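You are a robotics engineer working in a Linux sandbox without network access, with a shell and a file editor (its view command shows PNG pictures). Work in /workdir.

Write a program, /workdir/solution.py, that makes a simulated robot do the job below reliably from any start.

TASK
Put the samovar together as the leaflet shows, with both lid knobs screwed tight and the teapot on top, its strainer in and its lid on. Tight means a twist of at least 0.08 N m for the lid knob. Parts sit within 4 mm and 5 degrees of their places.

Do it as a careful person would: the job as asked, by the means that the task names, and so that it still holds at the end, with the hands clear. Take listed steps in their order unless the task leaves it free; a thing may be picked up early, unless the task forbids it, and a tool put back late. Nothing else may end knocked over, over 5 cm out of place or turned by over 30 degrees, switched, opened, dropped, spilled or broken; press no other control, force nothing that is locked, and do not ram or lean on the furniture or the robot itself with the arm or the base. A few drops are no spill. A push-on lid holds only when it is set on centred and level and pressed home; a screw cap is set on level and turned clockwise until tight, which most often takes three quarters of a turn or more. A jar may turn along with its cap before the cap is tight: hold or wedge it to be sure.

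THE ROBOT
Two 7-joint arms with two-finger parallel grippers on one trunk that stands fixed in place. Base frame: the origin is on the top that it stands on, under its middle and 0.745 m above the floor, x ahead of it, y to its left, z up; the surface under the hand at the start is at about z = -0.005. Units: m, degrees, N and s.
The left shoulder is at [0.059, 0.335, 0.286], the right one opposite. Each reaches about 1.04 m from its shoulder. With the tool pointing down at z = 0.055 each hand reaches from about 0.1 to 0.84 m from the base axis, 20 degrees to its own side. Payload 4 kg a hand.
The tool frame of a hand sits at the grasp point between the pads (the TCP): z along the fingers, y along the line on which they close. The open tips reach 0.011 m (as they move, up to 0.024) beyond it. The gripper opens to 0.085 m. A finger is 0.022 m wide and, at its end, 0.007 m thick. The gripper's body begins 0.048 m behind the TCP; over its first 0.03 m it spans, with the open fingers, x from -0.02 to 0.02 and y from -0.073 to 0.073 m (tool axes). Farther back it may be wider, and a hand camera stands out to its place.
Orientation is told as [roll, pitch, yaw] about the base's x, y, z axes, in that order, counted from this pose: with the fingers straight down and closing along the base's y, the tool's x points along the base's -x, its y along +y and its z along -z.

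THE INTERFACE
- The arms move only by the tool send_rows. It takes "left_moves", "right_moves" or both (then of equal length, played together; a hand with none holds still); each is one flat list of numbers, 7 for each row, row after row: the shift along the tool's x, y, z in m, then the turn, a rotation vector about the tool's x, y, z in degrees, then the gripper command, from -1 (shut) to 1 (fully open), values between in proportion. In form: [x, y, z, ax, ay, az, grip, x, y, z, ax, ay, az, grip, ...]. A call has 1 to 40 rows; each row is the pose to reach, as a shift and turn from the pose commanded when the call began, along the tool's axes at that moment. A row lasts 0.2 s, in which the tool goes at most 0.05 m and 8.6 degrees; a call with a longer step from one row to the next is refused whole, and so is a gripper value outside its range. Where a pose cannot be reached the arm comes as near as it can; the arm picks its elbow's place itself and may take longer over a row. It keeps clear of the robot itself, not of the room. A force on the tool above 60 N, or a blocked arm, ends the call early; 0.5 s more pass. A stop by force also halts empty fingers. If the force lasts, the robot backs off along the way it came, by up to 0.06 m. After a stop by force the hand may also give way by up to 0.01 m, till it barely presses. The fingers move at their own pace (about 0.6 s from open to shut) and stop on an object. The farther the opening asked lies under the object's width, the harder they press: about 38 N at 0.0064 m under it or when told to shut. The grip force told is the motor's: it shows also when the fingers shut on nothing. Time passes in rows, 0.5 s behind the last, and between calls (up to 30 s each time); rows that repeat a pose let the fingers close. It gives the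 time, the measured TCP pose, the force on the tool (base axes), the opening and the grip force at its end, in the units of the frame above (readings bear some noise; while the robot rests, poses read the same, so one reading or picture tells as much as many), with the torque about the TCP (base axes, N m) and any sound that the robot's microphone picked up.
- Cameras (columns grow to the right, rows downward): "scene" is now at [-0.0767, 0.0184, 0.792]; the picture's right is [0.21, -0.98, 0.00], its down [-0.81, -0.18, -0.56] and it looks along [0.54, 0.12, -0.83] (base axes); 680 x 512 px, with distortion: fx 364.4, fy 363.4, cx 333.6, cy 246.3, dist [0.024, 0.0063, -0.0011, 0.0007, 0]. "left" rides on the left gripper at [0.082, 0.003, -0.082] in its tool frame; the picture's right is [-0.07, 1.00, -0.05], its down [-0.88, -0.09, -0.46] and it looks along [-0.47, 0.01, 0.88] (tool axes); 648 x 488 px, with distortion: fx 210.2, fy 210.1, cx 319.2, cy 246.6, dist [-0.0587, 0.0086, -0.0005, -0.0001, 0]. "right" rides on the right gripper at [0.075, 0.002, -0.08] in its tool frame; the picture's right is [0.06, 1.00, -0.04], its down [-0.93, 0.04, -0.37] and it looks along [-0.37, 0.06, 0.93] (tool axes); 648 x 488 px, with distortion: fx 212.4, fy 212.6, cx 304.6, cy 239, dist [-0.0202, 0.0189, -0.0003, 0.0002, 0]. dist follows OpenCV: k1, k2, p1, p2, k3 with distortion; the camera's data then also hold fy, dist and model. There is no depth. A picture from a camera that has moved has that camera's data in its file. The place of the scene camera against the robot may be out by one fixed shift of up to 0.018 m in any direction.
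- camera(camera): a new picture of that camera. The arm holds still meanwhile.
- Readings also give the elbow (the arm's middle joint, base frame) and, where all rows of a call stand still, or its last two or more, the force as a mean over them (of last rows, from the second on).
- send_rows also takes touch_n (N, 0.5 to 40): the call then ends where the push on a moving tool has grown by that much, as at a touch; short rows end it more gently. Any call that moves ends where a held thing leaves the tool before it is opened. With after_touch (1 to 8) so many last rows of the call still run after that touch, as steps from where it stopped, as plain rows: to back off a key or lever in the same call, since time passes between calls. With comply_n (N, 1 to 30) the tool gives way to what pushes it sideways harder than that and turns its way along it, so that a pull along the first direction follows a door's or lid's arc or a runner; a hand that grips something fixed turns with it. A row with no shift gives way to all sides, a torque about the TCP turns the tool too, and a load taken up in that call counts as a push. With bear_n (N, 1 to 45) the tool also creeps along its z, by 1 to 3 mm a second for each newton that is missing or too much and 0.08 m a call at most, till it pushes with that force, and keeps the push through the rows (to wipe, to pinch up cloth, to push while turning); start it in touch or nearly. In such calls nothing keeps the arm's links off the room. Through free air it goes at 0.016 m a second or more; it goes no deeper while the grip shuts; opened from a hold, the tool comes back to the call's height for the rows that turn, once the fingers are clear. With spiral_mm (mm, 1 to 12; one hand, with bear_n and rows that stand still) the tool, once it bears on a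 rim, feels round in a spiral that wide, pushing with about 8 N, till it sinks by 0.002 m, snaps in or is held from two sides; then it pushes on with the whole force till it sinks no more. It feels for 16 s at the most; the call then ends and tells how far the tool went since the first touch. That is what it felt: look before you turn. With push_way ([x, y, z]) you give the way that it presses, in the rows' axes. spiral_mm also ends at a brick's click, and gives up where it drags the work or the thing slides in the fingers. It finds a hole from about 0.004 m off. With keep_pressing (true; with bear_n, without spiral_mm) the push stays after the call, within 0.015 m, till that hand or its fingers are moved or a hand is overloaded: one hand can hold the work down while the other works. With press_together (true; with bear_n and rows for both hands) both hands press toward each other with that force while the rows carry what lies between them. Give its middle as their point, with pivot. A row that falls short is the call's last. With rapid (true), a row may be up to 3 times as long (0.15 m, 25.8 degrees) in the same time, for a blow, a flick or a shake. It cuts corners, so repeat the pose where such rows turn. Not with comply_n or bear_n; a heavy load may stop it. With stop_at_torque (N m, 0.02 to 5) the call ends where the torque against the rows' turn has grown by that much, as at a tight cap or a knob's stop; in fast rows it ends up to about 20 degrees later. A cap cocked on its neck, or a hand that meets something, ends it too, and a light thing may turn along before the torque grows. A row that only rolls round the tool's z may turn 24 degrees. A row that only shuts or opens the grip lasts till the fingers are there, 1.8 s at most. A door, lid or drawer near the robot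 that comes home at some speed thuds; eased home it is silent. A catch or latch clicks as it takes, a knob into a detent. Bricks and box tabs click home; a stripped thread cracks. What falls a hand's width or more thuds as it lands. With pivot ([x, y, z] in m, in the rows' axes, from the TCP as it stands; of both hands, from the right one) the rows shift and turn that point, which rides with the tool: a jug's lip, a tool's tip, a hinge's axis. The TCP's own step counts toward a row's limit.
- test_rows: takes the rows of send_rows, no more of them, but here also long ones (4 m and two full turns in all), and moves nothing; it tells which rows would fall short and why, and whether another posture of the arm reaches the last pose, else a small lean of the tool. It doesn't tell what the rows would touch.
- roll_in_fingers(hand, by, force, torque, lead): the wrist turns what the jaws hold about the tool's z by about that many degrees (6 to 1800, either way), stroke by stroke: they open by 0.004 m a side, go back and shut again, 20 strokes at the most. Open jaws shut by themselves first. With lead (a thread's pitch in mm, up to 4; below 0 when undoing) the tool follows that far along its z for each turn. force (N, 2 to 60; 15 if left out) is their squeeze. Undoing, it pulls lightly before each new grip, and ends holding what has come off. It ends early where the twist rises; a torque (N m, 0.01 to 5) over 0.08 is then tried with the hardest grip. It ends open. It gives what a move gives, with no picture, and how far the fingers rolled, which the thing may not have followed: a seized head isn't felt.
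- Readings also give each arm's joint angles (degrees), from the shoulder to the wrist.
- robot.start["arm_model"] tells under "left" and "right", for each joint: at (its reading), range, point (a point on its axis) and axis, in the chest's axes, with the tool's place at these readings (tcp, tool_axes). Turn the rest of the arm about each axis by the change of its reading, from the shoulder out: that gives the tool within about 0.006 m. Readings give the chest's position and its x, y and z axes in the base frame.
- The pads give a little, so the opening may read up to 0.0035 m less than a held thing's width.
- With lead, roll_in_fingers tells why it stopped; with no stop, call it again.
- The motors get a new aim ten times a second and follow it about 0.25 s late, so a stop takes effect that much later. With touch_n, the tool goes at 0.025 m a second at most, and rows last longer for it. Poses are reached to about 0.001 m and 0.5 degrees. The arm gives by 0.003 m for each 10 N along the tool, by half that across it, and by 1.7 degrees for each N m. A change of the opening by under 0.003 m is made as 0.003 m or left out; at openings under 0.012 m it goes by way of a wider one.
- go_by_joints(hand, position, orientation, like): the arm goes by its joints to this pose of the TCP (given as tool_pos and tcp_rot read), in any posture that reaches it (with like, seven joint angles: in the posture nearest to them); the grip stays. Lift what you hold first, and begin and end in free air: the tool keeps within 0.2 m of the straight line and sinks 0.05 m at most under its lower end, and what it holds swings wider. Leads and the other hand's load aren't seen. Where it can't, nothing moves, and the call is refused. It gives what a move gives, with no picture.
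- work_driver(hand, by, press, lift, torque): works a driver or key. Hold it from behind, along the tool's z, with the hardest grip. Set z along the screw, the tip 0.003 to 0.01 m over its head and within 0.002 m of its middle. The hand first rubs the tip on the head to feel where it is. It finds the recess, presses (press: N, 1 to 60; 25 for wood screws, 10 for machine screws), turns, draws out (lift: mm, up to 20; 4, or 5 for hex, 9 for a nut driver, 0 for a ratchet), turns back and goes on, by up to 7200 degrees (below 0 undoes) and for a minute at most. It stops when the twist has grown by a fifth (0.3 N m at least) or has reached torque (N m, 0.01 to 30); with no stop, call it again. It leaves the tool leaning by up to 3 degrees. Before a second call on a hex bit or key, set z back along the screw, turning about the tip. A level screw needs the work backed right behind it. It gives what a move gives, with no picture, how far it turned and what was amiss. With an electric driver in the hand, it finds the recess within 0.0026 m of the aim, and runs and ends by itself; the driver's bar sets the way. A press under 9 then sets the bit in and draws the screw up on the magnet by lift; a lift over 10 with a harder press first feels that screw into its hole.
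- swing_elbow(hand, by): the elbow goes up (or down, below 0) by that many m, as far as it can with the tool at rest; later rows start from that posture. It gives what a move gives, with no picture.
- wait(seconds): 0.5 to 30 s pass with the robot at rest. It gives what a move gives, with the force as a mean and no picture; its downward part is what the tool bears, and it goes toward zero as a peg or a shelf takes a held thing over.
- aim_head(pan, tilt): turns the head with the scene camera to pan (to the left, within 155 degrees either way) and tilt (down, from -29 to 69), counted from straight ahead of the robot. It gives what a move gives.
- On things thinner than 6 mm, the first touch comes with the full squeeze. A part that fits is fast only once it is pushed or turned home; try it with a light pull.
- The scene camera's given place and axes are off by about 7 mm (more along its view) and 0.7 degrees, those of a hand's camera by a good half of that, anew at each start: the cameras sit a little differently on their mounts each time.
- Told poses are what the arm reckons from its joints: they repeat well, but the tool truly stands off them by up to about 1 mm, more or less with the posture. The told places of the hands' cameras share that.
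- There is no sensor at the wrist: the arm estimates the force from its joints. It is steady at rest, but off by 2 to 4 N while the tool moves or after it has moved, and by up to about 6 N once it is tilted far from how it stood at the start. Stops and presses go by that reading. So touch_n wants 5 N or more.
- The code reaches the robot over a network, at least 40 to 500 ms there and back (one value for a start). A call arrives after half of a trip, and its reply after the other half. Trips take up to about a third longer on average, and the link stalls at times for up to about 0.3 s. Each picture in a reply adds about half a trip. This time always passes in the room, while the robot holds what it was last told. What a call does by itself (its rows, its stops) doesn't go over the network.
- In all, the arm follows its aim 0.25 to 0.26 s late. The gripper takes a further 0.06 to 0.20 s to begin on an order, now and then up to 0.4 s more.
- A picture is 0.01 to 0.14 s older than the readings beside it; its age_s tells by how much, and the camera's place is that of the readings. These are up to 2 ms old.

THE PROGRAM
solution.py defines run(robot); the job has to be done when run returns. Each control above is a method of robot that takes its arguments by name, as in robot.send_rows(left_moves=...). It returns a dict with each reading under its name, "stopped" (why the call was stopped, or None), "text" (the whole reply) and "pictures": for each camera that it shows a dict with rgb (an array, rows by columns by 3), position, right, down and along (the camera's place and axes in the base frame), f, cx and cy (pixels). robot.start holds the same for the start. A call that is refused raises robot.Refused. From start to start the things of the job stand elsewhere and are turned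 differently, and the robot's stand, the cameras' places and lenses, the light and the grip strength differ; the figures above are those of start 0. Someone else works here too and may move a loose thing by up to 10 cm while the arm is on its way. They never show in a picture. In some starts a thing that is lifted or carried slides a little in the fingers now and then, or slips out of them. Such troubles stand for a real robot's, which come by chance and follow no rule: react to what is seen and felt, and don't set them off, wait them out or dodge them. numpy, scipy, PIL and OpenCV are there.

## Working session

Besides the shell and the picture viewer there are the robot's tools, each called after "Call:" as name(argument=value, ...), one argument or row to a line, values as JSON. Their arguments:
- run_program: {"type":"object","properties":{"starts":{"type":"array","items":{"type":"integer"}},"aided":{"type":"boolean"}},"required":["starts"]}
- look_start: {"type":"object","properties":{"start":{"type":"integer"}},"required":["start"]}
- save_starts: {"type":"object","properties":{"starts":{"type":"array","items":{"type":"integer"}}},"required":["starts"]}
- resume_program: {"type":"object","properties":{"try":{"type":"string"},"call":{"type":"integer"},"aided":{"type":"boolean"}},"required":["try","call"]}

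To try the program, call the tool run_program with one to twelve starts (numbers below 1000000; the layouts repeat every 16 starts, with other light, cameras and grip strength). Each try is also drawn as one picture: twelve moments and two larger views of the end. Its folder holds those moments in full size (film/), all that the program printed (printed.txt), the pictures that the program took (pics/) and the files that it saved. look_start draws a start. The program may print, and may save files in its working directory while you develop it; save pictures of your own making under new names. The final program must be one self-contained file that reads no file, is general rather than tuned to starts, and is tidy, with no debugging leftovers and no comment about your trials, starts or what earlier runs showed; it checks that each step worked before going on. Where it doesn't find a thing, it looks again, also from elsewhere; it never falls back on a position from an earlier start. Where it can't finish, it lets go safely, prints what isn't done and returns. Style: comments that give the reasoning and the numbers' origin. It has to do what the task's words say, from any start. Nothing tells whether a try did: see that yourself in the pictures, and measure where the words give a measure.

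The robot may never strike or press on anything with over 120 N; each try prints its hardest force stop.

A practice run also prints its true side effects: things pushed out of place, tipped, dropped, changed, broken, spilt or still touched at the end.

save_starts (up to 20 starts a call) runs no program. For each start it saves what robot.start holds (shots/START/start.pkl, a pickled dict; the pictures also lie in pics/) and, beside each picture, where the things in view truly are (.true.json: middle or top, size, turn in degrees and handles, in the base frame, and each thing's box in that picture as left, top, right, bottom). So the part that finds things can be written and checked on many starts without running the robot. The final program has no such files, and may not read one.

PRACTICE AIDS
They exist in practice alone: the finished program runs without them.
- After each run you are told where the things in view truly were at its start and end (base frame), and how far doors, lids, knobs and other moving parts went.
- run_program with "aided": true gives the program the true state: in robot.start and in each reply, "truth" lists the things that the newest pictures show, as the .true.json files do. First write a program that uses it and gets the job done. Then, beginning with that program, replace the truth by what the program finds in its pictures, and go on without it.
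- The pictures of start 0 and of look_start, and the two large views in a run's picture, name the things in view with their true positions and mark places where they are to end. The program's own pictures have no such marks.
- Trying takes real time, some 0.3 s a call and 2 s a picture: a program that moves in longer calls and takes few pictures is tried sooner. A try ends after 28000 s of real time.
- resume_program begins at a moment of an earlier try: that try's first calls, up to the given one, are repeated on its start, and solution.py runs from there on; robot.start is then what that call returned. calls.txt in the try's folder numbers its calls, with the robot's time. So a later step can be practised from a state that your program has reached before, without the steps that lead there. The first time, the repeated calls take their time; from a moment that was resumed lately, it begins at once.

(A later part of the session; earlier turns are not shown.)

```bash
cd /workdir && cat src/30_arm.py src/40_views.py
```

```text
# --------------------------------------------------------------------------------------
# The arms
# --------------------------------------------------------------------------------------

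OPEN = 0.085
# The joints' working ranges: short of their stops, of a stretched elbow and of a straight wrist.
JOINTS_LOW = np.array([-125, -60, -90, 16, -125, 12, -165])
JOINTS_HIGH = np.array([125, 120, 90, 143, 125, 114, 165])


def tip_reach(opening):
    """How far the finger tips stand beyond the TCP: 11 mm open, 24 mm shut, on a 57 mm link's arc."""
    return 0.024 - 0.0572 + math.sqrt(0.0572 ** 2 - (min(opening, OPEN) / 2 - 0.006) ** 2)


def finger_solids(opening):
    """Pads, finger backs and links, in the tool frame, as one hand's camera shows the other hand."""
    tip, y = tip_reach(opening), opening / 2
    solids = []
    for side in (-1, 1):
        solids += [box((-0.011, 0.011), (side * y, side * (y + 0.0075)), (tip - 0.038, tip)),
                   box((-0.009, 0.009), (side * (y + 0.007), side * (y + 0.014)), (tip - 0.038, tip - 0.007)),
                   box((-0.015, 0.015), (side * y, side * (y + 0.019)), (tip - 0.045, tip - 0.038)),
                   box((-0.02, 0.02), (side * y, side * (y + 0.032)), (tip - 0.058, tip - 0.046)),
                   box((-0.02, 0.02), (side * y / 2, side * min(y + 0.048, 0.073)), (tip - 0.075, tip - 0.058))]
    return solids + [box((-0.02, 0.02), (-0.07, 0.07), (-0.093, tip - 0.075))]


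# The palm, the plug box behind it, the hand camera, the wrist's housing and the wrist.
HAND_SOLIDS = [box((-0.032, 0.032), (-0.04, 0.04), (-0.09, -0.058)),
               cylinder(0.04, -0.15, -0.09),
               box((-0.054, -0.03), (-0.02, 0.02), (-0.122, -0.082)),
               box((0.064, 0.108), (-0.02, 0.02), (-0.12, -0.077)),
               box((0.04, 0.088), (-0.047, 0.047), (-0.175, -0.135)),
               cylinder(0.042, -0.35, -0.15)]


@functools.lru_cache(maxsize=None)
def hand_points(opening):
    return np.vstack([skin(finger_solids(opening), 0.011), skin(HAND_SOLIDS, 0.025)])


class Arm:
    """One arm: its reach, its readings and its moves."""

    def __init__(self, robot, name):
        self.robot, self.name = robot, name
        model = robot.start["arm_model"][name]
        points = np.array(model["point"])
        self.shoulder = np.array([*points[0, :2], points[1, 2]]) + robot.start["chest position"]
        self.upper = np.linalg.norm(points[3] - points[1])
        self.fore = np.linalg.norm(points[5] - points[3])
        self.hand = np.linalg.norm(points[5] - model["tcp"])
        # The two arms are mirror images: their rolling joints count the other way round.
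        self.signs = np.array([-1, 1, 1, 1, 1, 1, 1] if name == "left" else [1, 1, -1, 1, -1, 1, -1])
        self.asked = OPEN  # the opening last commanded
        self.held = None  # the thing in the fingers,
        self.hold = None  # and its pose in the tool frame
        self.read(robot.start)
        self.aim = self.pose  # the pose last commanded, from which rows are counted

    def read(self, reply):
        self.reply = reply
        self.pose = shift(*reply[self.name + "_tool_pos"])
        self.pose[:3, :3] = Rotation.from_euler("xyz", reply[self.name + "_tcp_rot"], degrees=True).as_matrix()
        self.pose = self.pose @ FINGERS_DOWN
        self.force = np.array(reply[self.name + "_force"])
        self.torque = np.array(reply[self.name + "_ft_torque"])
        self.opening = reply[self.name + "_gripper_width"]
        self.joints = np.array(reply[self.name + "_joint angles"])
        return reply

    def posture(self, tool):
        """The joint angles for a pose, with the elbow straight up. A wrist out of reach is drawn in level."""
        x, y, z = tool[:3, 3] - self.hand * tool[:3, 2] - self.shoulder
        a, b = self.upper, self.fore
        shortest, longest = (math.sqrt(a * a + b * b + 2 * a * b * math.cos(math.radians(bend)))
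                             for bend in (JOINTS_HIGH[3] + 1, JOINTS_LOW[3] - 1))
        d = min(max(math.sqrt(x * x + y * y + z * z), shortest), longest)
        pan = heading([x, y])
        bend = math.degrees(math.acos((d * d - a * a - b * b) / (2 * a * b)))
        lean = math.degrees(math.acos(min(z / d, 1)) - math.acos((a * a + d * d - b * b) / (2 * a * d)))
        m = (turn(z=pan) @ turn(y=lean + bend))[:3, :3].T @ tool[:3, :3] * [-1, -1, 1]
        return np.array([pan, lean, 0, bend, heading(m[:, 2]), math.degrees(math.acos(np.clip(m[2, 2], -1, 1))),
                         heading([-m[2, 0], m[2, 1]])])

    def pose_at(self, q):
        return (shift(*self.shoulder) @ turn(z=q[0]) @ turn(y=q[1]) @ shift(z=self.upper) @ turn(y=q[3])
                @ shift(z=self.fore) @ turn(z=q[4]) @ turn(y=q[5]) @ shift(z=self.hand) @ turn(z=q[6] + 180))

    def ease(self, tool):
        """Degrees left before the first joint leaves its working range (below 0: out of reach)."""
        q = self.posture(tool)
        return float(np.minimum(q - JOINTS_LOW, JOINTS_HIGH - q).min())

    def points(self, opening=None):
        """Points on the hand and on what it holds, in the tool frame."""
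        points = hand_points(round(self.opening if opening is None else opening, 3))
        return points if self.held is None else np.vstack([points, carry(self.hold, self.held.kind.skin)])

    def command(self, control, **arguments):
        """Calls a control that moves the arm by itself; later rows count from where it ended."""
        try:
            self.read(getattr(self.robot, control)(hand=self.name, **arguments))
        except self.robot.Refused as refusal:
            raise Trouble(f"{control} was refused: {refusal}") from refusal
        self.aim = self.pose
        return self.reply

    def play(self, poses, opening=None, **options):
        """Sends poses as rows. Returns why the arm was stopped, or None."""
        if opening is not None:
            self.asked = float(np.clip(opening, 0, OPEN))
        poses = list(poses)
        while poses:
            # A call takes 40 rows, and a rotation vector only names turns under half a circle.
            back, rows = inverse(self.aim), []
            while poses and len(rows) < 40 and (not rows or np.linalg.norm(rows[-1][3:6]) < 150):
                self.aim = poses.pop(0)
                step = back @ self.aim
                rows.append([*step[:3, 3], *turn_of(step), 2 * self.asked / OPEN - 1])
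            try:
                self.read(self.robot.send_rows(**{self.name + "_moves": np.ravel(rows).tolist()}, **options))
            except self.robot.Refused as refusal:
                self.aim = inverse(back)
                raise Trouble(f"a move was refused: {refusal}") from refusal
            short = distance(self.pose, self.aim) > 0.012
            yields = "bear_n" in options or "comply_n" in options
            if self.reply["stopped"] or short or yields:
                self.aim = self.pose
            if self.reply["stopped"] or (short and not yields):
                return self.reply["stopped"] or "the arm fell short"
        return None

    def go(self, tool, step=0.03, opening=None, **options):
        """A straight move through free air."""
        stopped = self.play(between(self.aim, tool, step), opening, **options)
        if stopped:
            raise Trouble(f"the {self.name} arm stopped: {stopped}")

    def grip(self, opening):
        self.play([self.aim] * 2, opening)

    def route(self, goal, solids, points):
        """The lowest way up, across and down that keeps clear of everything: by 25 mm if there is one.

        Across, the joints move evenly, so none meets its stop and an upright load stays upright.
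        Next to its ends the way may be as near to things as the ends are themselves.
        """
        def column(end, last_joint):
            postures = [self.posture(shift(z=z) @ end) for z in np.arange(0, max(0.5 - end[2, 3], 0.01), 0.03)]
            for q in postures:
                q[6] = last_joint + wrap(q[6] - last_joint)
            low, high = np.minimum(JOINTS_LOW, postures[0]), np.maximum(JOINTS_HIGH, postures[0])
            postures = np.clip(postures, low, high)
            return postures, [end] + [self.pose_at(q) for q in postures[1:]]

        def clear(poses, margin):
            return all(solids.gap(carry(tool, points))
                       > min(margin, *(gap - 0.003 + 0.1 * distance(tool, end) for end, gap in ends))
                       for tool in poses)

        ends = [(end, solids.gap(carry(end, points))) for end in (self.aim, goal)]
        over_start, rise = column(self.aim, self.joints[6] * self.signs[6])
        over_goal, fall = column(goal, self.posture(goal)[6])
        for margin in (0.025, 0.012, 0.005):
            heights = [range(len(list(itertools.takewhile(lambda tool: clear([tool], margin), poses))))
                       for poses in (rise, fall)]
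            for i, j in sorted(itertools.product(*heights), key=sum):
                qa, qb = over_start[i], over_goal[j]
                count = math.ceil(max(np.abs(qb - qa)[:4].max() / 1.2, np.abs(qb - qa).max() / 2.5, 1))
                if not clear((self.pose_at(qa + (qb - qa) * s) for s in (0.5, 0.25, 0.75, 0.1, 0.9)), margin):
                    continue
                across = [self.pose_at(qa + (qb - qa) * k / count) for k in range(1, count)]
                if clear(across, margin):
                    return rise[1:i + 1] + across + fall[j::-1]
        raise Trouble(f"the {self.name} arm has no free way to {np.round(goal[:3, 3], 2)}")

    def travel(self, goal, solids, opening=None):
        """Goes to a pose round whatever stands in the way."""
        points = self.points() if opening is None else np.vstack([self.points(), self.points(opening)])
        fine = [self.aim]
        for tool in self.route(goal, solids, points):
            fine += between(fine[-1], tool, 0.006, 1.2)
        rows = [self.aim]
        for tool, following in zip(fine[1:], fine[2:]):  # as few rows as their limits allow
            if distance(rows[-1], following) > 0.04 or angle_apart(rows[-1], following) > 8.4:
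                rows.append(tool)
        stopped = self.play(rows[1:] + [goal], opening)
        if stopped:
            raise Trouble(f"the {self.name} arm stopped: {stopped}")




# --------------------------------------------------------------------------------------
# Pictures, and the gridded board as their yardstick
# --------------------------------------------------------------------------------------

BOARD_HALF = np.array([0.36, 0.165])
BOARD_THICK = 0.009
GRID = 0.04


def sample(image, pixels):
    """The image at pixel positions of any shape."""
    flat = np.asarray(pixels, np.float32).reshape(len(pixels), -1, 2)
    values = cv2.remap(image, flat, None, cv2.INTER_LINEAR, borderMode=cv2.BORDER_REPLICATE)
    return values.reshape(pixels.shape[:-1] + image.shape[2:])


def peaks(curves):
    """Where each row is highest, between its samples, counted from the row's middle; and how high."""
    rows = np.arange(len(curves))
    best = np.clip(curves.argmax(1), 1, curves.shape[1] - 2)
    before, top, after = (curves[rows, best + k] for k in (-1, 0, 1))
    part = np.clip((after - before) / 2 / np.maximum(2 * top - before - after, 1e-9), -1, 1)
    return best + part - (curves.shape[1] - 1) / 2, top


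class View:
    """One picture, freed of distortion, and where it was taken from."""

    def __init__(self, camera, picture, mount, tool=None, opening=None):
        self.camera, self.tool, self.opening = camera, tool, opening
        self.told = shift(*picture["position"])
        self.told[:3, :3] = np.transpose([picture["right"], picture["down"], picture["along"]])
        self.f = picture["f"]
        # The camera's data count from the picture's corner, OpenCV from the first pixel's middle.
        self.lens = np.array([[self.f, 0, picture["cx"] - 0.5], [0, picture.get("fy", self.f), picture["cy"] - 0.5],
                              [0, 0, 1]])
        self.size = picture["rgb"].shape[1::-1]
        source = cv2.initUndistortRectifyMap(self.lens, np.array(picture.get("dist", [0.0] * 5)), None, self.lens,
                                             self.size, cv2.CV_32FC2)[0]
        self.rgb = cv2.remap(np.ascontiguousarray(picture["rgb"], np.uint8), source, None, cv2.INTER_CUBIC)
        self.frame = np.pad(((source >= 2) & (source <= np.subtract(self.size, 3))).all(2)[2:-2, 2:-2], 2)
        # In logarithms, differences depend neither on the exposure nor on the colour cast.
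        # The 20 grey levels keep the grain of black things small.
        self.logs = np.log(self.rgb + np.float32(20))
        self.mount(mount)

    def mount(self, correction):
        """Sets how the camera truly sits, and masks its own hand."""
        self.pose = self.told @ correction
        self.eye = self.pose[:3, 3]
        self.matrix = self.lens @ inverse(self.pose)[:3]
        self.free = self.frame.astype(np.uint8)
        if self.tool is not None:
            for solid in placed(self.tool, finger_solids(self.opening) + HAND_SOLIDS[:1]):
                outline = cv2.convexHull(self.project(skin([solid], 1.0)).round().astype(np.int32))
                cv2.fillConvexPoly(self.free, outline, 0)
        self.free = cv2.erode(self.free, np.ones((3, 3), np.uint8))

    def project(self, points):
        scaled = points @ self.matrix[:, :3].T + self.matrix[:, 3]
        return scaled[..., :2] / np.maximum(scaled[..., 2:], 1e-3)

    def rays(self, pixels):
        """The directions of pixels, in the camera's own axes."""
        return np.concatenate([pixels, np.ones_like(pixels[..., :1])], -1) @ np.linalg.inv(self.lens).T

    def shows(self, pixels):
        return sample(self.free, pixels) > 0

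    def board_colour(self, board):
        """The logarithms of the board's colour here: the middle of the bluer half of what is seen on it."""
        pixels = self.project(carry(board, skin([box(*np.outer(BOARD_HALF, (-1, 1)), (0, 0))], 0.008)))
        colours = sample(self.logs, pixels)[self.shows(pixels)]
        blue = colours @ [-1, 0, 1]
        return np.median(colours[blue >= np.median(blue)], 0) if len(colours) > 20 else np.log([100, 125, 150])

    def pixel_size(self, points):
        return (points - self.eye) @ self.pose[:3, 2] / self.f


def find_board(view):
    """The board's rough pose, as the rectangle of its size that is bluest against its surround; or None."""
    cell, best = 0.005, (0.15, None)  # the board is some 0.4 bluer than the table; things on it halve that
    ticks = np.arange(-0.9, 0.9, cell)
    plane = np.stack([*np.meshgrid(ticks, ticks), np.zeros((len(ticks), len(ticks)))], -1)
    for yaw in range(0, 180, 2):
        frame = shift(0.45) @ turn(z=yaw)
        pixels = view.project(carry(frame, plane))
        seen = view.shows(pixels).astype(np.float32)
        blue = sample(view.logs[..., 2] - view.logs[..., 0], pixels)
        blue = np.clip(blue - np.median(blue[seen > 0]), 0, 0.6) * seen
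        sums = []
        for margin in (0, 0.03):
            size = tuple(int(n) | 1 for n in 2 * (BOARD_HALF + margin) / cell)
            sums.append((cv2.boxFilter(blue, -1, size, normalize=False, borderType=cv2.BORDER_CONSTANT), np.prod(size)))
        (inner, inner_count), (whole, whole_count) = sums
        contrast = inner / inner_count - (whole - inner) / (whole_count - inner_count)
        if contrast.max() > best[0]:
            best = contrast.max(), frame @ shift(*plane.reshape(-1, 3)[contrast.argmax()])
    return best[1]


def board_marks(view, board, lines, reach, outline):
    """Finds pieces of the board's outline or grid, within `reach` of where they are expected.

    `lines` holds their places along the board's x and y. Gives each piece's ray, axis and due place.
    """
    middles = [(axis, place, along) for axis in (0, 1) for place in lines[axis]
               for along in np.arange(-8, 9) * GRID if abs(along) < BOARD_HALF[1 - axis] - 0.02]
    axes, places, alongs = map(np.array, zip(*middles))
    across, lengthwise = np.eye(3)[axes], np.eye(3)[1 - axes]
    middles = places[:, None] * across + alongs[:, None] * lengthwise
    step = 0.0005
    offsets = np.arange(-round(reach / step), round(reach / step) + 1) * step
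    # The thin lines come out dashed from afar, so each piece is averaged along its length.
    pixels = view.project(carry(board, middles[:, None, None] + offsets[:, None] * across[:, None, None]
                                + np.linspace(-0.018, 0.018, 19)[:, None, None] * lengthwise[:, None, None]))
    colours = sample(view.logs, pixels)
    blur = max(view.pixel_size(board[:3, 3]) * 0.7, 0.0007) / step
    seen = view.shows(pixels).all((1, 2)) & (view.pixel_size(carry(board, middles)) > 0)
    blue = (colours - view.board_colour(board)) @ [-1, 0, 1]
    if outline:
        steps = ndimage.gaussian_filter1d(np.clip(blue, -0.3, -0.1).mean(1), 0.004 / step, order=1) * 0.01 / step
        found, strength = peaks(steps * -np.sign(places)[:, None])
        good = seen & (strength > 0.12)
    else:
        ridge = -ndimage.gaussian_filter1d(colours[..., :2].mean((1, 3)), blur, order=2, truncate=6) * blur ** 2
        found, strength = peaks(ridge)
        plain = colours[:, :, [0, -1]].std((1, 2)).max(1) < 0.07  # no thing lies beside the line
        good = seen & plain & (strength > 0.008) & (blue.mean((1, 2)) > -0.12)
    spots = carry(board, middles + (found * step)[:, None] * across)
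    return view.rays(view.project(spots))[good], axes[good], places[good]


def find_pads(views):
    """Where the TCP lies in a hand camera's axes, from the open pads in the mean of its pictures."""
    view = views[0]
    y, tip = view.opening / 2, tip_reach(view.opening)
    # Edges of a pad's dark face and of its light flank: two ends, and the way from dark to light.
    edges = np.array([[(-0.011, y, tip - 0.030), (-0.011, y, tip - 0.007), (-1, 0, 0)],
                      [(-0.006, y, tip), (0.006, y, tip), (0, 0, 1)],
                      [(0.011, y + 0.0011, tip - 0.035), (0.011, y + 0.0011, tip - 0.007), (0, 1, 0)],
                      [(0.011, y + 0.0073, tip - 0.035), (0.011, y + 0.0073, tip - 0.016), (0, -1, 0)],
                      [(0.011, y + 0.0025, tip - 0.0375), (0.011, y + 0.0065, tip - 0.0375), (0, 0, 1)]])
    edges = np.vstack([edges, edges * [1, -1, 1]])
    points = np.linspace(edges[:, 0], edges[:, 1], 8, axis=1)
    ends = view.project(carry(view.tool, np.stack([edges[:, 0], edges[:, 1], edges[:, 0] + 1e-4 * edges[:, 2]])))
    normals = unit(ends[1] - ends[0])[:, ::-1] * [1, -1]
    normals *= np.sign(((ends[2] - ends[0]) * normals).sum(1, keepdims=True))
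    grey = np.mean([other.rgb.mean(2) for other in views], 0, dtype=np.float32)
    offset = np.zeros(3)
    for step, count in ((0.001, 15), (0.00015, 10)):
        blur = max(1.0, step / view.pixel_size(view.tool[:3, 3]))
        slopes = np.dstack([ndimage.gaussian_filter(grey, blur, order=order) for order in ((0, 1), (1, 0))]) * blur
        tries = offset + step * np.array(list(itertools.product(range(-count, count + 1), repeat=3)))
        pixels = view.project(carry(view.tool, tries[:, None, None] + points))
        scores = np.tanh((sample(slopes, pixels) * normals[:, None]).sum(-1) / 15).mean((1, 2))
        offset = tries[scores.argmax()]
    find_pads.debug = offset, scores.max()
    return carry(inverse(view.pose) @ view.tool, offset)


def nudge(six):
    """A small change of pose, from a shift and a turn."""
    return shift(*six[:3]) @ turn(*six[3:])


def calibrate(views, board):
    """Finds the board's pose and how each camera truly sits, so that all views agree on the grid.

    The outline comes first: it cannot be mistaken for its neighbour, as a grid line can.
    From afar a camera's shift looks much like a turn; its hand's own pads tell the two apart.
    """
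    cameras = ("left", "right", "scene")
    own = [[view for view in views if view.camera == hand] for hand in cameras[:2]]
    if min(map(len, own)) < 2:
        raise Trouble("a hand's camera got too few views of the board")
    pads = [(some[0], find_pads(some)) for some in own]
    # The board and its grid are free. How far the arms and mounts may be out is in the robot's description.
    spreads = np.array([0.1, 0.1, 0.1, 10, 0.02, 0.02] + [0.0004] * 6 + ([0.004] * 3 + [0.4] * 3) * 2
                       + [0.012] * 3 + [0.7] * 3)

    def unpack(x):
        x = x * spreads
        return (board @ shift(*x[:3]) @ turn(z=x[3]), shift(*x[4:6]),
                {camera: nudge(six) for camera, six in zip(cameras, x[12:].reshape(-1, 6))},
                dict(zip(cameras, (shift(*x[6:9]), shift(*x[9:12]), shift()))))

    def misses(x, marks):
        pose, grid, mounts, slack = unpack(x)
        out = []
        for view, outline, (rays, axes, places) in marks:
            eye = inverse(pose if outline else pose @ grid) @ slack[view.camera] @ view.told @ mounts[view.camera]
            ways = rays @ eye[:3, :3].T
            hits = eye[:3, 3] - ways * (eye[2, 3] / ways[:, 2:])
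            out.append((hits[np.arange(len(axes)), axes] - places) / (0.004 if outline else 0.0007))
        return np.concatenate(out)

    def residuals(x, marks, limit):
        mounts = unpack(x)[2]
        at_pads = [carry(inverse(view.tool) @ view.told @ mounts[view.camera], tcp) / 0.0001 for view, tcp in pads]
        return np.concatenate([x, *at_pads, limit * np.arctan(misses(x, marks) / limit)])

    edges = [(-half, half) for half in BOARD_HALF]
    lines = [[place for place in (np.arange(-9, 9) + 0.5) * GRID if abs(place) < half - 0.01] for half in BOARD_HALF]
    x, rims, rulings = np.zeros(len(spreads)), [], []
    for outline, reach, limit in ((True, 0.04, 3), (True, 0.015, 1), (False, 0.012, 5), (False, 0.005, 1)):
        pose, grid = unpack(x)[:2]
        if outline:
            rims = [(view, True, board_marks(view, pose, edges, reach, True)) for view in views]
        else:
            rulings = [(view, False, board_marks(view, pose @ grid, lines, reach, False)) for view in views]
        x = least_squares(residuals, x, args=(rims + rulings, limit), max_nfev=30).x
        pose, _, mounts, _ = unpack(x)
        for view in views:
            view.mount(mounts[view.camera])
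    left = np.abs(misses(x, rulings))
    calibrate.debug = rulings, unpack(x)[1], left, x * spreads
    if len(left) < 150 or np.median(left) > 1.5:
        raise Trouble("the pictures do not agree on the board's grid")
    return pose, mounts
```

```bash
cd /workdir && cat dev/lab.py dev/models.py dev/mfit.py dev/e7.py; cat data/par.json
```

```text
"""Offline bench: loads the sources as one module."""
import glob,sys,pickle,time,types,os
sys.path.insert(0,'/workdir/dev')
for _f in sorted(glob.glob('/workdir/src/*.py')): exec(compile(open(_f).read(),_f,'exec'))
from tools import sheet,truth,load
np.set_printoptions(precision=4,suppress=True,linewidth=170)
def tool_of(r,n):
    p=shift(*r[n+'_tool_pos']); p[:3,:3]=Rotation.from_euler('xyz',r[n+'_tcp_rot'],degrees=True).as_matrix(); return p@FINGERS_DOWN
def view_of(f,mounts=None):
    c=load(f); n=c.get('cam')
    if n is None:
        n=min(('left','right'),key=lambda h:np.linalg.norm(np.array(c['read'][h+'_tool_pos'])-c['position']))
    m=(mounts or {}).get(n,np.eye(4))
    v=View(n,c,m) if n=='scene' else View(n,c,m,tool_of(c['read'],n),c['read'][n+'_gripper_width'])
    v.truth=c.get('truth'); v.file=f; v.read=c.get('read'); return v
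def survey_of(n,mounts=None): return [view_of(f,mounts) for f in sorted(glob.glob(f'/workdir/data/s{n}/v*.pkl'))]
def true_pose(t):
    p=shift(*t['centre'])@turn(z=t['yaw'])@turn(y=-t['tilt'])@shift(z=-t['size'][2]/2)
    if t['name']=='samovar body': p=p@shift(y=0.0355)
    return p
def cal(n): return load(f'/workdir/data/cal{n}.pkl')
def crop(v,centre,size,px=400,marks=(),gamma=0.75,upright=True):
    """A virtual camera from the same eye, aimed at centre."""
    z=unit(centre-v.eye); x=unit(np.cross(z,UP)) if abs(z[2])<0.97 and upright else unit(np.cross(v.pose[:3,1],z)); y=np.cross(z,x)
    t=(np.arange(px)-px/2+.5)*size/px; P=centre+t[None,:,None]*x+t[:,None,None]*y
    im=cv2.remap(v.rgb,v.project(P).astype(np.float32),None,cv2.INTER_CUBIC)
    im=np.ascontiguousarray((255*(im/255.)**gamma).astype(np.uint8)[:,:,::-1]); d=np.linalg.norm(centre-v.eye)
    for pts,col in marks:
        q=pts-v.eye; q=q/(q@z)[:,None]*d
        for a,b in zip(q@x/size*px+px/2-.5,q@y/size*px+px/2-.5): cv2.circle(im,(int(a*16),int(b*16)),14,col,-1,cv2.LINE_AA,4)
    return im
def ring(x,z,r,h,t): return lathe((h,-t),(r,-t),(r,t),(h,t),(h,-t),(r,-t),pose=shift(x/1000,0,z/1000)@turn(x=90))
MODELS={
'lid knob':(lambda p:[lathe((0,p['hd']),(p['h'],p['hd']),(p['h'],0),(p['f'],0),(p['f'],p['fz']),(p['w'],p['w0']),(p['w'],p['w1']),(p['r'],p['z0']),(p['r'],p['z1']),(p['t'],p['top']),(0,p['top']))],
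   dict(hd=8,h=3,f=9.5,fz=3,w=7.7,w0=7,w1=10,r=12.5,z0=16,z1=25,t=9,top=30),0.0015),
'tea strainer':(lambda p:[lathe((0,0),(p['b'],0),(p['u'],p['z0']),(p['r'],p['z0']),(p['r'],p['top']),(p['i'],p['top']),(p['j'],2),(0,2))],
   dict(b=18.5,u=22,z0=30.5,r=27,top=39,i=21,j=17),0.003),
'teapot lid':(lambda p:[lathe((0,0),(p['b'],0),(p['b'],7),(p['r'],p['z0']),(19,p['z1']),(p['k'],p['z2']),(p['k2'],27),(p['t'],p['top']),(0,p['top']))],
   dict(b=19.5,r=28,z0=7.5,z1=13,k=7,z2=16,k2=7.7,t=6,top=29),0.003),
'tap handle':(lambda p:[lathe((0,0),(p['p'],0),(p['p2'],p['c0']),(p['c'],p['c0']),(p['c'],p['c1']),(3,p['c1']),(3,27)),ring(0,p['lo'],p['r0'],p['h0'],p['t']),ring(0,p['hi'],p['r'],p['h'],p['t']),ring(p['x'],p['mid'],p['r2'],p['h2'],p['t']),ring(-p['x'],p['mid'],p['r2'],p['h2'],p['t'])],
   dict(p=5.2,p2=5.4,c0=19,c=10.5,c1=22,lo=34,hi=56,mid=45,x=10.5,r=8,h=3.7,r2=8.5,h2=4.2,t=3,r0=6.5,h0=3),0.002),
'samovar crown':(lambda p:[lathe((p['n']-3,20),(p['n']-3,0),(p['n'],0),(p['n'],p['z0']),(p['m'],p['z1']),(p['r'],p['top']),(p['i'],p['top']),(p['i']-1,p['z2']),(30,p['z3']),(p['h'],p['z4']),(p['h'],20))],
   dict(n=28,z0=20,m=46,z1=33,r=47,top=50,i=43.5,z2=36,z3=28,h=20,z4=27),0.004),
'samovar lid':(lambda p:[lathe((0,0),(80,0),(80,7),(p['r'],7),(p['r'],p['z0']),(p['m'],p['z1']),(p['c'],p['z2']),(p['c'],p['top']),(0,p['top']))]+rod((p['s'],0,8,p['sr']),(p['s'],0,p['sz'],p['sr']))+rod((-p['s'],0,8,p['sr']),(-p['s'],0,p['sz'],p['sr'])),
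   dict(r=88,z0=9,m=76,z1=10,c=24,z2=10.1,top=36,s=62,sr=2.5,sz=21),0.004),
'dotted teapot':(lambda p:[lathe((0,0),(p['b'],0),(p['r1'],10),(p['r2'],20),(p['r3'],31),(p['r4'],42),(p['r5'],52),(p['n'],p['z0']),(p['n'],p['top']),(p['i'],p['top']),(p['i'],60),(40,30),(0,4))]+rod((40,0,p['s0'],7),(p['s1x'],0,p['s1z'],p['s1r']),(p['s2x'],0,p['s2z'],p['s2r']))+rod((-36,0,p['h0'],p['hr']),(p['h1x'],0,p['h1z'],p['hr']),(p['h2x'],0,p['h2z'],p['hr']),(p['h3x'],0,p['h3z'],p['hr']),(-40,0,p['h4'],p['hr'])),
   dict(b=26,r1=37,r2=43,r3=45.5,r4=44,r5=38,n=28,z0=61,top=72,i=24,s0=25,s1x=62,s1z=40,s1r=5.5,s2x=74,s2z=64,s2r=4,h0=52,hr=4,h1x=-62,h1z=58,h2x=-74,h2z=42,h3x=-64,h3z=22,h4=18),0.004),
'samovar body':(lambda p:[lathe((p['n'],15),(p['n'],p['z0']),(p['r1'],60),(p['r2'],80),(p['r3'],110),(p['r4'],p['z1']),(p['r'],p['z1']),(p['r'],p['top']),(p['i'],p['top']),(p['r2']-3,80),(0,70))]+rod((p['hx'],-p['hy'],p['hz'],p['hr']),(p['hx'],p['hy'],p['hz'],p['hr']))+rod((-p['hx'],-p['hy'],p['hz'],p['hr']),(-p['hx'],p['hy'],p['hz'],p['hr']))+[lathe((0,p['k0']),(p['k'],p['k0']),(p['k'],p['k1']),(p['ki'],p['k1']),(6.2,p['k1']-3),(6.2,p['k0']+2),(0,p['k0']+2),pose=shift(y=p['ky']/1000))]+rod((0,-65,p['tz'],p['tr']),(0,p['ky']+9,p['tz'],p['tr']))+rod((0,p['ky']-9,p['tz'],p['sr']),(0,p['s1y'],p['s1z'],p['sr']),(0,p['s2y'],p['s2z'],p['sr'])),
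   dict(n=35,z0=45,r1=60,r2=74,r3=82,r4=84,z1=156,r=87,top=160,i=82,hx=111,hy=30,hz=150,hr=8.5,k0=66,k=11,k1=93,ki=8.5,ky=-120,tz=78,tr=7,sr=5,s1y=-146,s1z=74,s2y=-151,s2z=52),0.004),
'wooden block':(lambda p:[lathe((0,0),(p['r'],0),(p['r'],p['top']),(p['h'],p['top']),(p['h'],1),(0,1))],dict(r=25,top=20,h=6.5),0.003),
}
exec(open('/workdir/dev/lab.py').read()); exec(open('/workdir/dev/models.py').read())
import json
from scipy.spatial import cKDTree
PAR=json.load(open('/workdir/data/par.json')) if os.path.exists('/workdir/data/par.json') else {}
def instances(name,maxd=0.3):
    out={}
    for d,n in (('004_start1',1),('004_start12',12),('006_start12',12)):
        for f in sorted(glob.glob(f'/workdir/runs/{d}/*.pkl')):
            c=load(f)
            for t in c['truth'] or []:
                if t['name']==name and np.linalg.norm(t['centre']-c['position'])<maxd and c['f']>220 and 'grip' not in f:
                    v=view_of(f,cal(n)[1])
                    if v.shows(v.project(np.array([t['centre']])))[0]: out.setdefault((d,tuple(t['centre'])),[true_pose(t),[]])[1].append(v)
    return list(out.values())
def outline(S,pose,v):
    p,t=S.edges(carry(inverse(pose),v.eye)); P=carry(pose,p); px=v.project(P); n=unit(v.project(carry(pose,p+1e-4*t))-px)[:,::-1]*[1,-1]; k=v.shows(px)
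    return P[k],px[k],n[k]
def show(name,I,par,size,cols=4,limit=12,px=400):
    S=Shape(MODELS[name][0](par),MODELS[name][2]); ims=[];lab=[]
    for pose,V in I:
        for v in V:
            c=carry(pose,[0,0,S.corners[:,2].max()/2]); ims.append(crop(v,c,size,px,[(outline(S,pose,v)[0],(0,255,0))])); lab.append((v.pixel_size(c),os.path.basename(v.file)))
    o=np.argsort([l[0] for l in lab])[:limit]
    return [ims[i] for i in o],[lab[i][1] for i in o]
def mfit(name,fixed=(),maxd=0.25,reaches=(0.003,0.002,0.0012,0.001)):
    make,par,sp=MODELS[name]; par={k:PAR.get(name,{}).get(k,v) for k,v in par.items()}; I=instances(name,maxd); keys=[k for k in par if k not in fixed]; p0=dict(par); P0=[i[0] for i in I]
    x=np.zeros(len(keys)+4*len(I))
    def unpack(x): return {**p0,**{k:p0[k]+d for k,d in zip(keys,x)}},[shift(*P[:3,3]+y[:3]/1000)@turn(z=y[3])@moved_to(P,0) for P,y in zip(P0,x[len(keys):].reshape(-1,4))]
    for reach in reaches:
        par,PP=unpack(x); S=Shape(make(par),sp); obs=[]
        for i,(P,(_,V)) in enumerate(zip(PP,I)):
            for v in V:
                X,px,n=outline(S,P,v)
                if len(X)<10: continue
                ps=v.pixel_size(X.mean(0)); R=max(reach/ps,1.5); s=np.arange(-int(2*R)-5,int(2*R)+6)*.5
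                prof=sample(v.rgb.astype(np.float32),px[:,None,None]+s[:,None,None]*n[:,None,None]+np.array([-1,0,1])[:,None]*(n[:,::-1]*[1,-1])[:,None,None]).mean(2)
                g=np.linalg.norm(ndimage.gaussian_filter1d(prof,1.2,axis=1,order=1),axis=2)*2
                loc=(g==ndimage.maximum_filter1d(g,3,axis=1)); b=(np.sqrt(g)*loc*np.exp(-.5*(s/R)**2)).argmax(1); off,st=peaks(g*(np.abs(np.arange(len(s))-b[:,None])<=1))
                k=(st>8)&(np.abs(off*.5)<R*1.3); obs.append((i,v,(px+off[:,None]*.5*n)[k],n[k],np.minimum(st[k]/30,1)))
        def res(x):
            par,PP=unpack(x); S=Shape(make(par),sp/2); out=[x[:len(keys)]/3,(x[len(keys):].reshape(-1,4)/[1,1,.3,.5]).ravel()]
            for i,v,e,n,w in obs:
                X,px,m=outline(S,PP[i],v); f=lambda p,n:np.c_[p,4*(n[:,0]**2-n[:,1]**2),8*n[:,0]*n[:,1]]
                j=cKDTree(f(px,m)).query(f(e,n))[1]; out.append(((px[j]-e)*m[j]).sum(1)*np.sign((m[j]*n).sum(1))*w/0.6)
            return np.concatenate(out)
        for it in range(2):
            r=res(x); J=np.array([np.clip((res(x+.15*e)-res(x-.15*e))/.3,-8,8) for e in np.eye(len(x))]).T; d=np.zeros(len(x))
            for _ in range(6):
                w=1/(1+((r+J@d)/(reach*1200))**2); w[:len(x)]=1; d=-np.linalg.solve(J.T@(J*w[:,None]),J.T@(w*r))
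            x=x+d
    par,PP=unpack(x); par={k:round(float(v),1) for k,v in par.items()}; print(name,par,'\n',x[len(keys):].reshape(-1,4).round(1).tolist(),np.median(np.abs(r))*.6,[len(i[1]) for i in I])
    PAR[name]=par; json.dump(PAR,open('/workdir/data/par.json','w'))
    return [(P,V) for P,(_,V) in zip(PP,I)],par
if __name__=='__main__':
    ims=[];lab=[]
    for name,size,fixed,maxd in eval(sys.argv[1]):
        I,par=mfit(name,fixed,maxd); a,b=show(name,I,par,size,limit=int(sys.argv[2]),px=int(sys.argv[3])); ims+=a; lab+=b
    sheet(ims,'/workdir/tmp/a.png',cols=1600//int(sys.argv[3]),labels=lab)
SIGHT=np.array([-math.sin(math.radians(16)),0,math.cos(math.radians(16))])
EYE=np.array([0.08,0,-0.08])
def eyeing(a,target,span,lean,bearing,roll):
    out=heading(target-a.shoulder)
    way=(turn(z=out+bearing)@turn(y=lean))[:3,2]
    level=turn(z=out+180+roll)@FINGERS_DOWN@turn(y=16)
    tool=swing(UP,way)@level
    return moved_to(tool,target+span*way-tool[:3,:3]@EYE)
def run(robot):
    arms=[Arm(robot,n) for n in('left','right')]
    T=robot.start['truth']; b=[t for t in T if t['name']=='blue board'][0]
    B=shift(*b['centre'])@turn(z=b['yaw'])
    sol=Solids([box((-2,2),(-2,2),(-0.1,0.28)),box((-0.15,0.03),(-0.06,0.06),(0,1))])
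    def park(a):
        s=1 if a.name=='left' else -1
        a.travel(shift(0.3,0.58*s,0.40)@turn(z=180+45*s)@FINGERS_DOWN,sol)
    for a in arms: park(a); say(a)
    snap(arms[0],'v00',cam='scene')
    k=1
    for a in arms:
        for x,lean,bearing,roll in[(-0.25,18,180,0),(-0.08,22,90,-80),(0,12,180,140),(0.08,22,-90,80),(0.25,18,0,0)]:
            target=carry(B,[x,0,0])
            for pull in np.arange(0,0.3,0.03):
                t=target-pull*unit((target-a.shoulder)*[1,1,0])*np.sign(np.linalg.norm((target-a.shoulder)[:2])-0.42)
                tool=eyeing(a,t,0.44,lean,bearing,roll)
                tool[2,3]=max(tool[2,3],0.325)
                if a.ease(tool)>3: break
            print(a.name,x,'pull',pull,tool[:3,3],a.posture(tool).round())
            try: a.travel(tool,sol)
            except Trouble as e: print(e); continue
            say(a); snap(a,f'v{k:02d}'); k+=1
        park(a)
{"lid knob": {"hd": 8.0, "h": 3.1, "f": 9.2, "fz": 2.0, "w": 7.8, "w0": 8.2, "w1": 8.2, "r": 12.4, "z0": 15.2, "z1": 25.1, "t": 9.9, "top": 28.0}, "tea strainer": {"b": 18.8, "u": 22.6, "z0": 29.9, "r": 26.9, "top": 38.5, "i": 21.5, "j": 16.7}, "teapot lid": {"b": 18.3, "r": 28.0, "z0": 9.1, "z1": 12.3, "k": 6.1, "z2": 15.4, "k2": 7.3, "t": 6.1, "top": 28.4}, "tap handle": {"p": 5.6, "p2": 6.0, "c0": 19.0, "c": 10.4, "c1": 22.5, "lo": 34.9, "hi": 54.8, "mid": 44.9, "x": 11.0, "r": 8.0, "h": 3.8, "r2": 8.4, "h2": 4.3, "t": 3.0, "r0": 7.9, "h0": 3.8}, "samovar crown": {"n": 27.9, "z0": 17.6, "m": 45.8, "z1": 30.6, "r": 46.1, "top": 49.5, "i": 43.6, "z2": 35.6, "z3": 28.1, "h": 20.1, "z4": 33.4}, "dotted teapot": {"b": 28.6, "r1": 35.5, "r2": 41.9, "r3": 45.7, "r4": 44.6, "r5": 39.3, "n": 27.4, "z0": 62.2, "top": 71.6, "i": 24.9, "s0": 27.6, "s1x": 58.5, "s1z": 39.2, "s1r": 7.1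, "s2x": 74.4, "s2z": 66.3, "s2r": 3.6, "h0": 53.5, "hr": 3.9, "h1x": -63.3, "h1z": 60.1, "h2x": -73.6, "h2z": 45.7, "h3x": -62.7, "h3z": 21.6, "h4": 17.1}, "samovar lid": {"r": 88.0, "z0": 9.0, "m": 76.0, "z1": 10.0, "c": 24.0, "z2": 10.1, "top": 36.0, "s": 62.0, "sr": 2.5, "sz": 21.0}, "samovar body": {"n": 35.6, "z0": 44.7, "r1": 68.3, "r2": 74.2, "r3": 82.1, "r4": 84.0, "z1": 156.3, "r": 86.6, "top": 160.1, "i": 82.1, "hx": 110.4, "hy": 28.4, "hz": 150.9, "hr": 7.6, "k0": 63.8, "k": 10.9, "k1": 92.3, "ki": 8.3, "ky": -121.3, "tz": 78.5, "tr": 6.2, "sr": 4.1, "s1y": -147.2, "s1z": 75.6, "s2y": -152.9, "s2z": 55.3}}
```

```bash
cd /workdir && cat dev/e4.py dev/tmp_parts.py dev/tools.py dev/fake.py; ls runs/007_start14 runs/014_start14 runs/015_start14 | head -120
```

```text
def run(robot):
    arms=[Arm(robot,'left'),Arm(robot,'right')]; L,R=arms
    W=[Thing(t) for t in robot.start['truth'] if t['name'] in KINDS]
    get=lambda n:[t for t in W if t.kind.name==n]
    def sol(*ex): return Solids([s for t in W if t not in ex for s in placed(t.pose,t.kind.solids)]+[cylinder(0.05,0,0.35,0.06,0.33),cylinder(0.05,0,0.35,0.06,-0.33),box((-0.15,0.085),(-0.05,0.05),(0,0.13)),box((-0.15,0.0),(-0.05,0.05),(0,0.9))])
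    def park(a):
        s=1 if a is L else -1
        a.travel(shift(0.3,0.58*s,0.40)@turn(z=-90*s)@FINGERS_DOWN,sol(),OPEN); say(a,'park')
    park(L); park(R)
    body=get('samovar body')[0]; B=body.pose
    def grasps(z,w,yaws,tilts=(0,10,-10,20,-20),r=0):
        return [(turn(z=y)@shift(0,r,z)@turn(y=t)@FINGERS_DOWN@shift(z=0.006-tip_reach(w)),abs(t)) for y in yaws for t in tilts]
    def choose(th,gs,targets,wo,wr,ex=()):
        best=None; S=sol(th); S2=sol(th,*ex)
        for a in arms:
            for g,c in gs:
                T=th.pose@g; e=min(a.ease(T),a.ease(T@shift(z=-0.05)))
                if e<0: continue
                gap=S.gap(carry(T,hand_points(wo)))
                if gap<0.001: continue
                for tg in targets:
                    P=tg@g; e2=min(a.ease(P),a.ease(shift(z=0.05)@P))
                    if e2<0: continue
                    sc=min(e,e2,30)-c
                    if best and sc+10<=best[0]: continue
                    g2=S2.gap(carry(P,hand_points(wr)))
                    if g2<0.001: continue
                    sc+=min(gap,g2,0.01)*1000
                    if best is None or sc>best[0]: best=(sc,a,g,tg,gap,g2)
        print('choose',th.kind.name,best[0],best[1].name,best[4:]); return best[1:4]
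    last=[None]
    def pick(th,a,g,wo,tag):
        if last[0] and last[0] is not a: park(last[0])
        last[0]=a
        T=th.pose@g
        a.travel(T@shift(z=-0.05),sol(),wo); say(a,'pre'); c=snap(a,tag+'_pre')
        ts=[Thing(t) for t in c['truth'] if t['name']==th.kind.name]
        n=min(ts,key=lambda t:np.linalg.norm(np.array(t.t['centre'])-th.t['centre']))
        d=np.array(n.t['centre'])-th.t['centre']
        if np.linalg.norm(d)>0.0005:
            print('moved',d); th.pose=shift(*d)@th.pose; T=th.pose@g; a.travel(T@shift(z=-0.05),sol(),wo)
        a.go(T,0.01); snap(a,tag+'_at'); a.grip(0); say(a,'grip'); a.held=th; a.hold=inverse(g)
        a.go(shift(z=0.04)@T,0.01); say(a,'lift'); c=snap(a,tag+'_lift'); print(tru(c,th.kind.name))
    def put(th,a,g,tg,up,wr,tag,release=True):
        P=tg@g
        a.travel(shift(z=up)@P,sol(th)); say(a,'over'); c=snap(a,tag+'_over'); print(tru(c,th.kind.name),(a.pose@a.hold)[:3,3])
        a.play(between(a.aim,shift(z=-0.02)@P,0.002),touch_n=7); say(a,'touch'); print('rel body',(inverse(B)@a.pose@a.hold)[:3,3])
        c=snap(a,tag+'_down'); print(tru(c,th.kind.name))
        if not release: return
        a.grip(wr); say(a,'open'); a.held=None; th.pose=tg
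        a.go(a.aim@shift(z=-0.05),0.01); c=snap(a,tag+'_done'); print(tru(c,th.kind.name),tru(c,'samovar body'))
    print('body',B[:3,3])
    th=get('tap handle')[0]; a,g,tg=choose(th,grasps(0.048,0.007,(0,180)),[B@shift(0,-0.12,0.08)@turn(z=y) for y in (0,180)],0.03,0.018)
    pick(th,a,g,0.03,'tap'); put(th,a,g,tg,0.03,0.018,'tap')
    th=get('samovar lid')[0]; a,g,tg=choose(th,grasps(0.026,0.048,range(0,360,15)),[B@shift(z=0.155)@turn(z=y) for y in (0,180)],0.07,0.06)
    pick(th,a,g,0.07,'lid'); put(th,a,g,tg,0.02,0.06,'lid')
    th=get('samovar crown')[0]; a,g,tg=choose(th,grasps(0.043,0.003,range(0,360,15),r=0.045),[B@shift(z=0.17)@turn(z=y) for y in range(0,360,30)],0.025,0.02)
    pick(th,a,g,0.025,'crown'); put(th,a,g,tg,0.03,0.02,'crown')
    th=get('dotted teapot')[0]; a,g,tg=choose(th,grasps(0.068,0.056,range(0,360,15)),[B@shift(z=0.205)],0.075,0.07)
    pick(th,a,g,0.075,'pot'); put(th,a,g,tg,0.03,0.07,'pot'); pot=th
    th=get('tea strainer')[0]; a,g,tg=choose(th,grasps(0.0375,0.054,range(0,360,15)),[B@shift(z=0.245)@turn(z=y) for y in range(0,360,30)],0.075,0.07,(pot,))
    pick(th,a,g,0.075,'str'); put(th,a,g,tg,0.045,0.07,'str')
    th=get('teapot lid')[0]; a,g,tg=choose(th,grasps(0.025,0.014,range(0,360,15)),[B@shift(z=0.28)@turn(z=y) for y in range(0,360,30)],0.035,0.03)
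    pick(th,a,g,0.035,'tlid'); put(th,a,g,tg,0.02,0.03,'tlid')
    park(a); snap(a,'end','scene')
import pickle, time
np.set_printoptions(precision=4, suppress=True)
class Kind:
    def __init__(s,name,solids): s.name=name; s.solids=solids; s.skin=skin(solids,0.012)
KINDS={k.name:k for k in [
 Kind('samovar body',[cylinder(0.088,0,0.16),box((-0.12,0.12),(-0.032,0.032),(0.11,0.16)),box((-0.065,0.065),(-0.065,0.065),(0,0.02)),box((-0.006,0.006),(-0.156,0),(0.05,0.085)),cylinder(0.011,0.06,0.093,0,-0.12)]),
 Kind('samovar lid',[cylinder(0.088,0,0.014),cylinder(0.024,0,0.036)]),
 Kind('samovar crown',[cylinder(0.028,0,0.02),cylinder(0.047,0.02,0.05)]),
 Kind('dotted teapot',[cylinder(0.046,0,0.06),cylinder(0.028,0,0.072),box((-0.078,0.078),(-0.008,0.008),(0.02,0.068))]),
 Kind('tea strainer',[cylinder(0.027,0,0.039)]),
 Kind('teapot lid',[cylinder(0.028,0,0.015),cylinder(0.007,0,0.029)]),
 Kind('lid knob',[cylinder(0.0125,0,0.03)]),
 Kind('wooden block',[cylinder(0.025,0,0.02)]),
 Kind('tap handle',[cylinder(0.0105,0,0.025),box((-0.019,0.019),(-0.004,0.004),(0.025,0.064))]),
 Kind('blue board',[box((-0.36,0.36),(-0.165,0.165),(0,0.009)),box((-2,2),(-2,2),(-0.1,0))]),
 Kind('samovar leaflet',placed(shift(0,-0.0965,0)@turn(x=-25),[box((-0.21,0.21),(0,0.1),(0,0.3))])),
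]}
class Thing:
    def __init__(s,t):
        s.kind=KINDS[t['name']]; s.t=t
        s.pose=shift(*t['centre'])@turn(z=t['yaw'])@turn(y=-t['tilt'])@shift(z=-t['size'][2]/2)
        if t['name']=='samovar body': s.pose=s.pose@shift(y=0.0355)
def say(s,tag=''):
    r=s.reply; n=s.name; print(tag,n,'t',r['t'],r[n+'_tool_pos'],r[n+'_tcp_rot'],'F',r[n+'_force'],'T',r[n+'_ft_torque'],'w',r[n+'_gripper_width'],r[n+'_finger_force'],'q',np.round(r[n+'_joint angles']).astype(int),r['stopped'],{k:v for k,v in r.items() if not k.startswith(('left','right','chest','head','t','pictures','stopped','arm'))})
def snap(a,tag,cam=None):
    rep=a.robot.camera(camera=cam or a.name); c=dict(rep['pictures'][cam or a.name]); c['truth']=rep.get('truth'); c['cam']=cam or a.name
    c['read']={k:v for k,v in a.reply.items() if k not in('pictures','truth')}
    pickle.dump(c,open(f'{tag}.pkl','wb')); return c
def tru(c,name): return [(t['centre'],t['yaw'],t['tilt'],t['foot_top_z']) for t in c['truth'] if t['name']==name]
import pickle,numpy as np,cv2,glob
from base import *
def load(p): return pickle.load(open(p,'rb'))
def camR(c): return np.array([c['right'],c['down'],c['along']])
def proj(c,P):
    q=(np.asarray(P,float)-c['position'])@camR(c).T
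    x=q[...,0]/q[...,2]; y=q[...,1]/q[...,2]; k1,k2,p1,p2,k3=c['dist']; r=x*x+y*y
    s=1+k1*r+k2*r*r+k3*r**3
    return np.stack([c['f']*(x*s+2*p1*x*y+p2*(r+2*x*x))+c['cx'], c['fy']*(y*s+p1*(r+2*y*y)+2*p2*x*y)+c['cy']],-1)
def plane(c,o,ex,ey,w,h,res):
    u=(np.arange(int(w/res))+.5)*res-w/2; v=(np.arange(int(h/res))+.5)*res-h/2
    P=np.array(o)+u[None,:,None]*np.array(ex)+v[:,None,None]*np.array(ey)
    m=proj(c,P).astype(np.float32)
    return cv2.remap(np.ascontiguousarray(c['rgb'][:,:,::-1]),m[...,0],m[...,1],cv2.INTER_CUBIC)
def sheet(ims,path,cols=3,labels=None):
    h=max(i.shape[0] for i in ims); w=max(i.shape[1] for i in ims)
    rows=(len(ims)+cols-1)//cols; S=np.zeros((rows*h,cols*w,3),np.uint8)
    for k,i in enumerate(ims):
        if i.ndim==2: i=cv2.cvtColor(i,cv2.COLOR_GRAY2BGR)
        i=np.ascontiguousarray(i).copy()
        if labels: cv2.putText(i,str(labels[k]),(4,14),0,0.45,(0,255,255),1)
        S[k//cols*h:k//cols*h+i.shape[0],k%cols*w:k%cols*w+i.shape[1]]=i
    cv2.imwrite(path,S)
def sideview(c,ctr,w,h,res,grid=0.01):
    d=np.array(ctr)-c['position']; d[2]=0; d=unit(d); ex=np.cross(d,[0,0,1.])
    im=plane(c,ctr,ex,[0,0,-1],w,h,res); return ticks(im,res,grid)
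def ticks(im,res,grid=0.01):
    H,W=im.shape[:2]; s=grid/res
    for i in range(-30,31):
        for j in range(-30,31):
            x,y=int(W/2+i*s),int(H/2+j*s)
            if 0<=x<W and 0<=y<H: cv2.circle(im,(x,y),2 if i==j==0 else 1,(0,255,0),-1)
    return im
import json
def truth(s):
    th={}
    for c in ['scene','left','right']:
        for t in json.load(open(f'/workdir/shots/{s}/pics/000_{c}.true.json'))['things']:
            th[(t['name'],tuple(t['centre']))]=t
    d={}
    for k in sorted(th): d.setdefault(k[0],[]).append(th[k])
    return d
import pickle,sys,json,numpy as np
sys.path.insert(0,'/workdir'); sys.path.insert(0,'/workdir/dev')
from scipy.spatial.transform import Rotation as Rot
import base
class Fake:
    class Refused(Exception): pass
    def __init__(s,n):
        s.start=pickle.load(open(f'/workdir/shots/{n}/start.pkl','rb')); s.r=dict(s.start)
        import tools
        s.start['truth']=s.r['truth']=[t for v in tools.truth(n).values() for t in v]
    def send_rows(s,left_moves=None,right_moves=None,**kw):
        h='left' if left_moves else 'right'; rows=np.reshape(left_moves or right_moves,(-1,7))
        p=np.array(s.r[h+'_tool_pos']); R=base.rpy2R(s.r[h+'_tcp_rot'])
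        prev=np.zeros(7)
        for r in rows:
            assert np.linalg.norm(r[:3]-prev[:3])<0.05
            prev=r
        s.r=dict(s.r); p=p+R@r[:3]; R=R@Rot.from_rotvec(r[3:6],degrees=True).as_matrix()
        s.r[h+'_tool_pos']=list(p.round(4).tolist()); s.r[h+'_tcp_rot']=base.R2rpy(R).round(2).tolist(); s.r[h+'_gripper_width']=float((r[6]+1)*0.0425)
        q=base.posture(h,p,R)
        if q is not None: s.r[h+'_joint angles']=list(q)
        s.r['t']+=0.2*len(rows)+0.7
        return s.r
    def camera(s,camera): return s.r
runs/007_start14:
calls.txt
crown_at.pkl
crown_done.pkl
crown_down.pkl
crown_lift.pkl
crown_over.pkl
crown_pre.pkl
film
film.png
lid_at.pkl
lid_done.pkl
lid_down.pkl
lid_lift.pkl
lid_over.pkl
lid_pre.pkl
pics
pot_at.pkl
pot_done.pkl
pot_down.pkl
pot_lift.pkl
pot_over.pkl
pot_pre.pkl
printed.txt
solution.py
str_at.pkl
str_done.pkl
str_down.pkl
str_lift.pkl
str_over.pkl
str_pre.pkl
tap_at.pkl
tap_done.pkl
tap_down.pkl
tap_lift.pkl
tap_over.pkl
tap_pre.pkl

runs/014_start14:
calls.txt
film
film.png
k0a_at.pkl
k0a_done.pkl
k0a_down.pkl
k0a_lift.pkl
k0a_over.pkl
k0a_pre.pkl
k0b_at.pkl
k0b_down.pkl
k0b_lift.pkl
k0b_over.pkl
k0b_pre.pkl
k0end.pkl
k0l_at.pkl
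k0l_done.pkl
k0l_down.pkl
k0l_lift.pkl
k0l_over.pkl
k0l_pre.pkl
k0r0.pkl
k0r1.pkl
k1a_at.pkl
k1a_done.pkl
k1a_down.pkl
k1a_lift.pkl
k1a_over.pkl
k1a_pre.pkl
k1b_at.pkl
k1b_down.pkl
k1b_lift.pkl
k1b_over.pkl
k1b_pre.pkl
k1end.pkl
k1l_at.pkl
k1l_done.pkl
k1l_down.pkl
k1l_lift.pkl
k1l_over.pkl
k1l_pre.pkl
k1r0.pkl
k1r1.pkl
k1r2.pkl
k1r3.pkl
pics
printed.txt
solution.py
x.pkl

runs/015_start14:
calls.txt
film
film.png
p.pkl
pics
printed.txt
q0.3.pkl
q0.5.pkl
q0.8.pkl
q1.5.pkl
r0.pkl
s0.pkl
s1.pkl
s2.pkl
s3.pkl
solution.py
sp0.pkl
sp1.pkl
sp2.pkl
```

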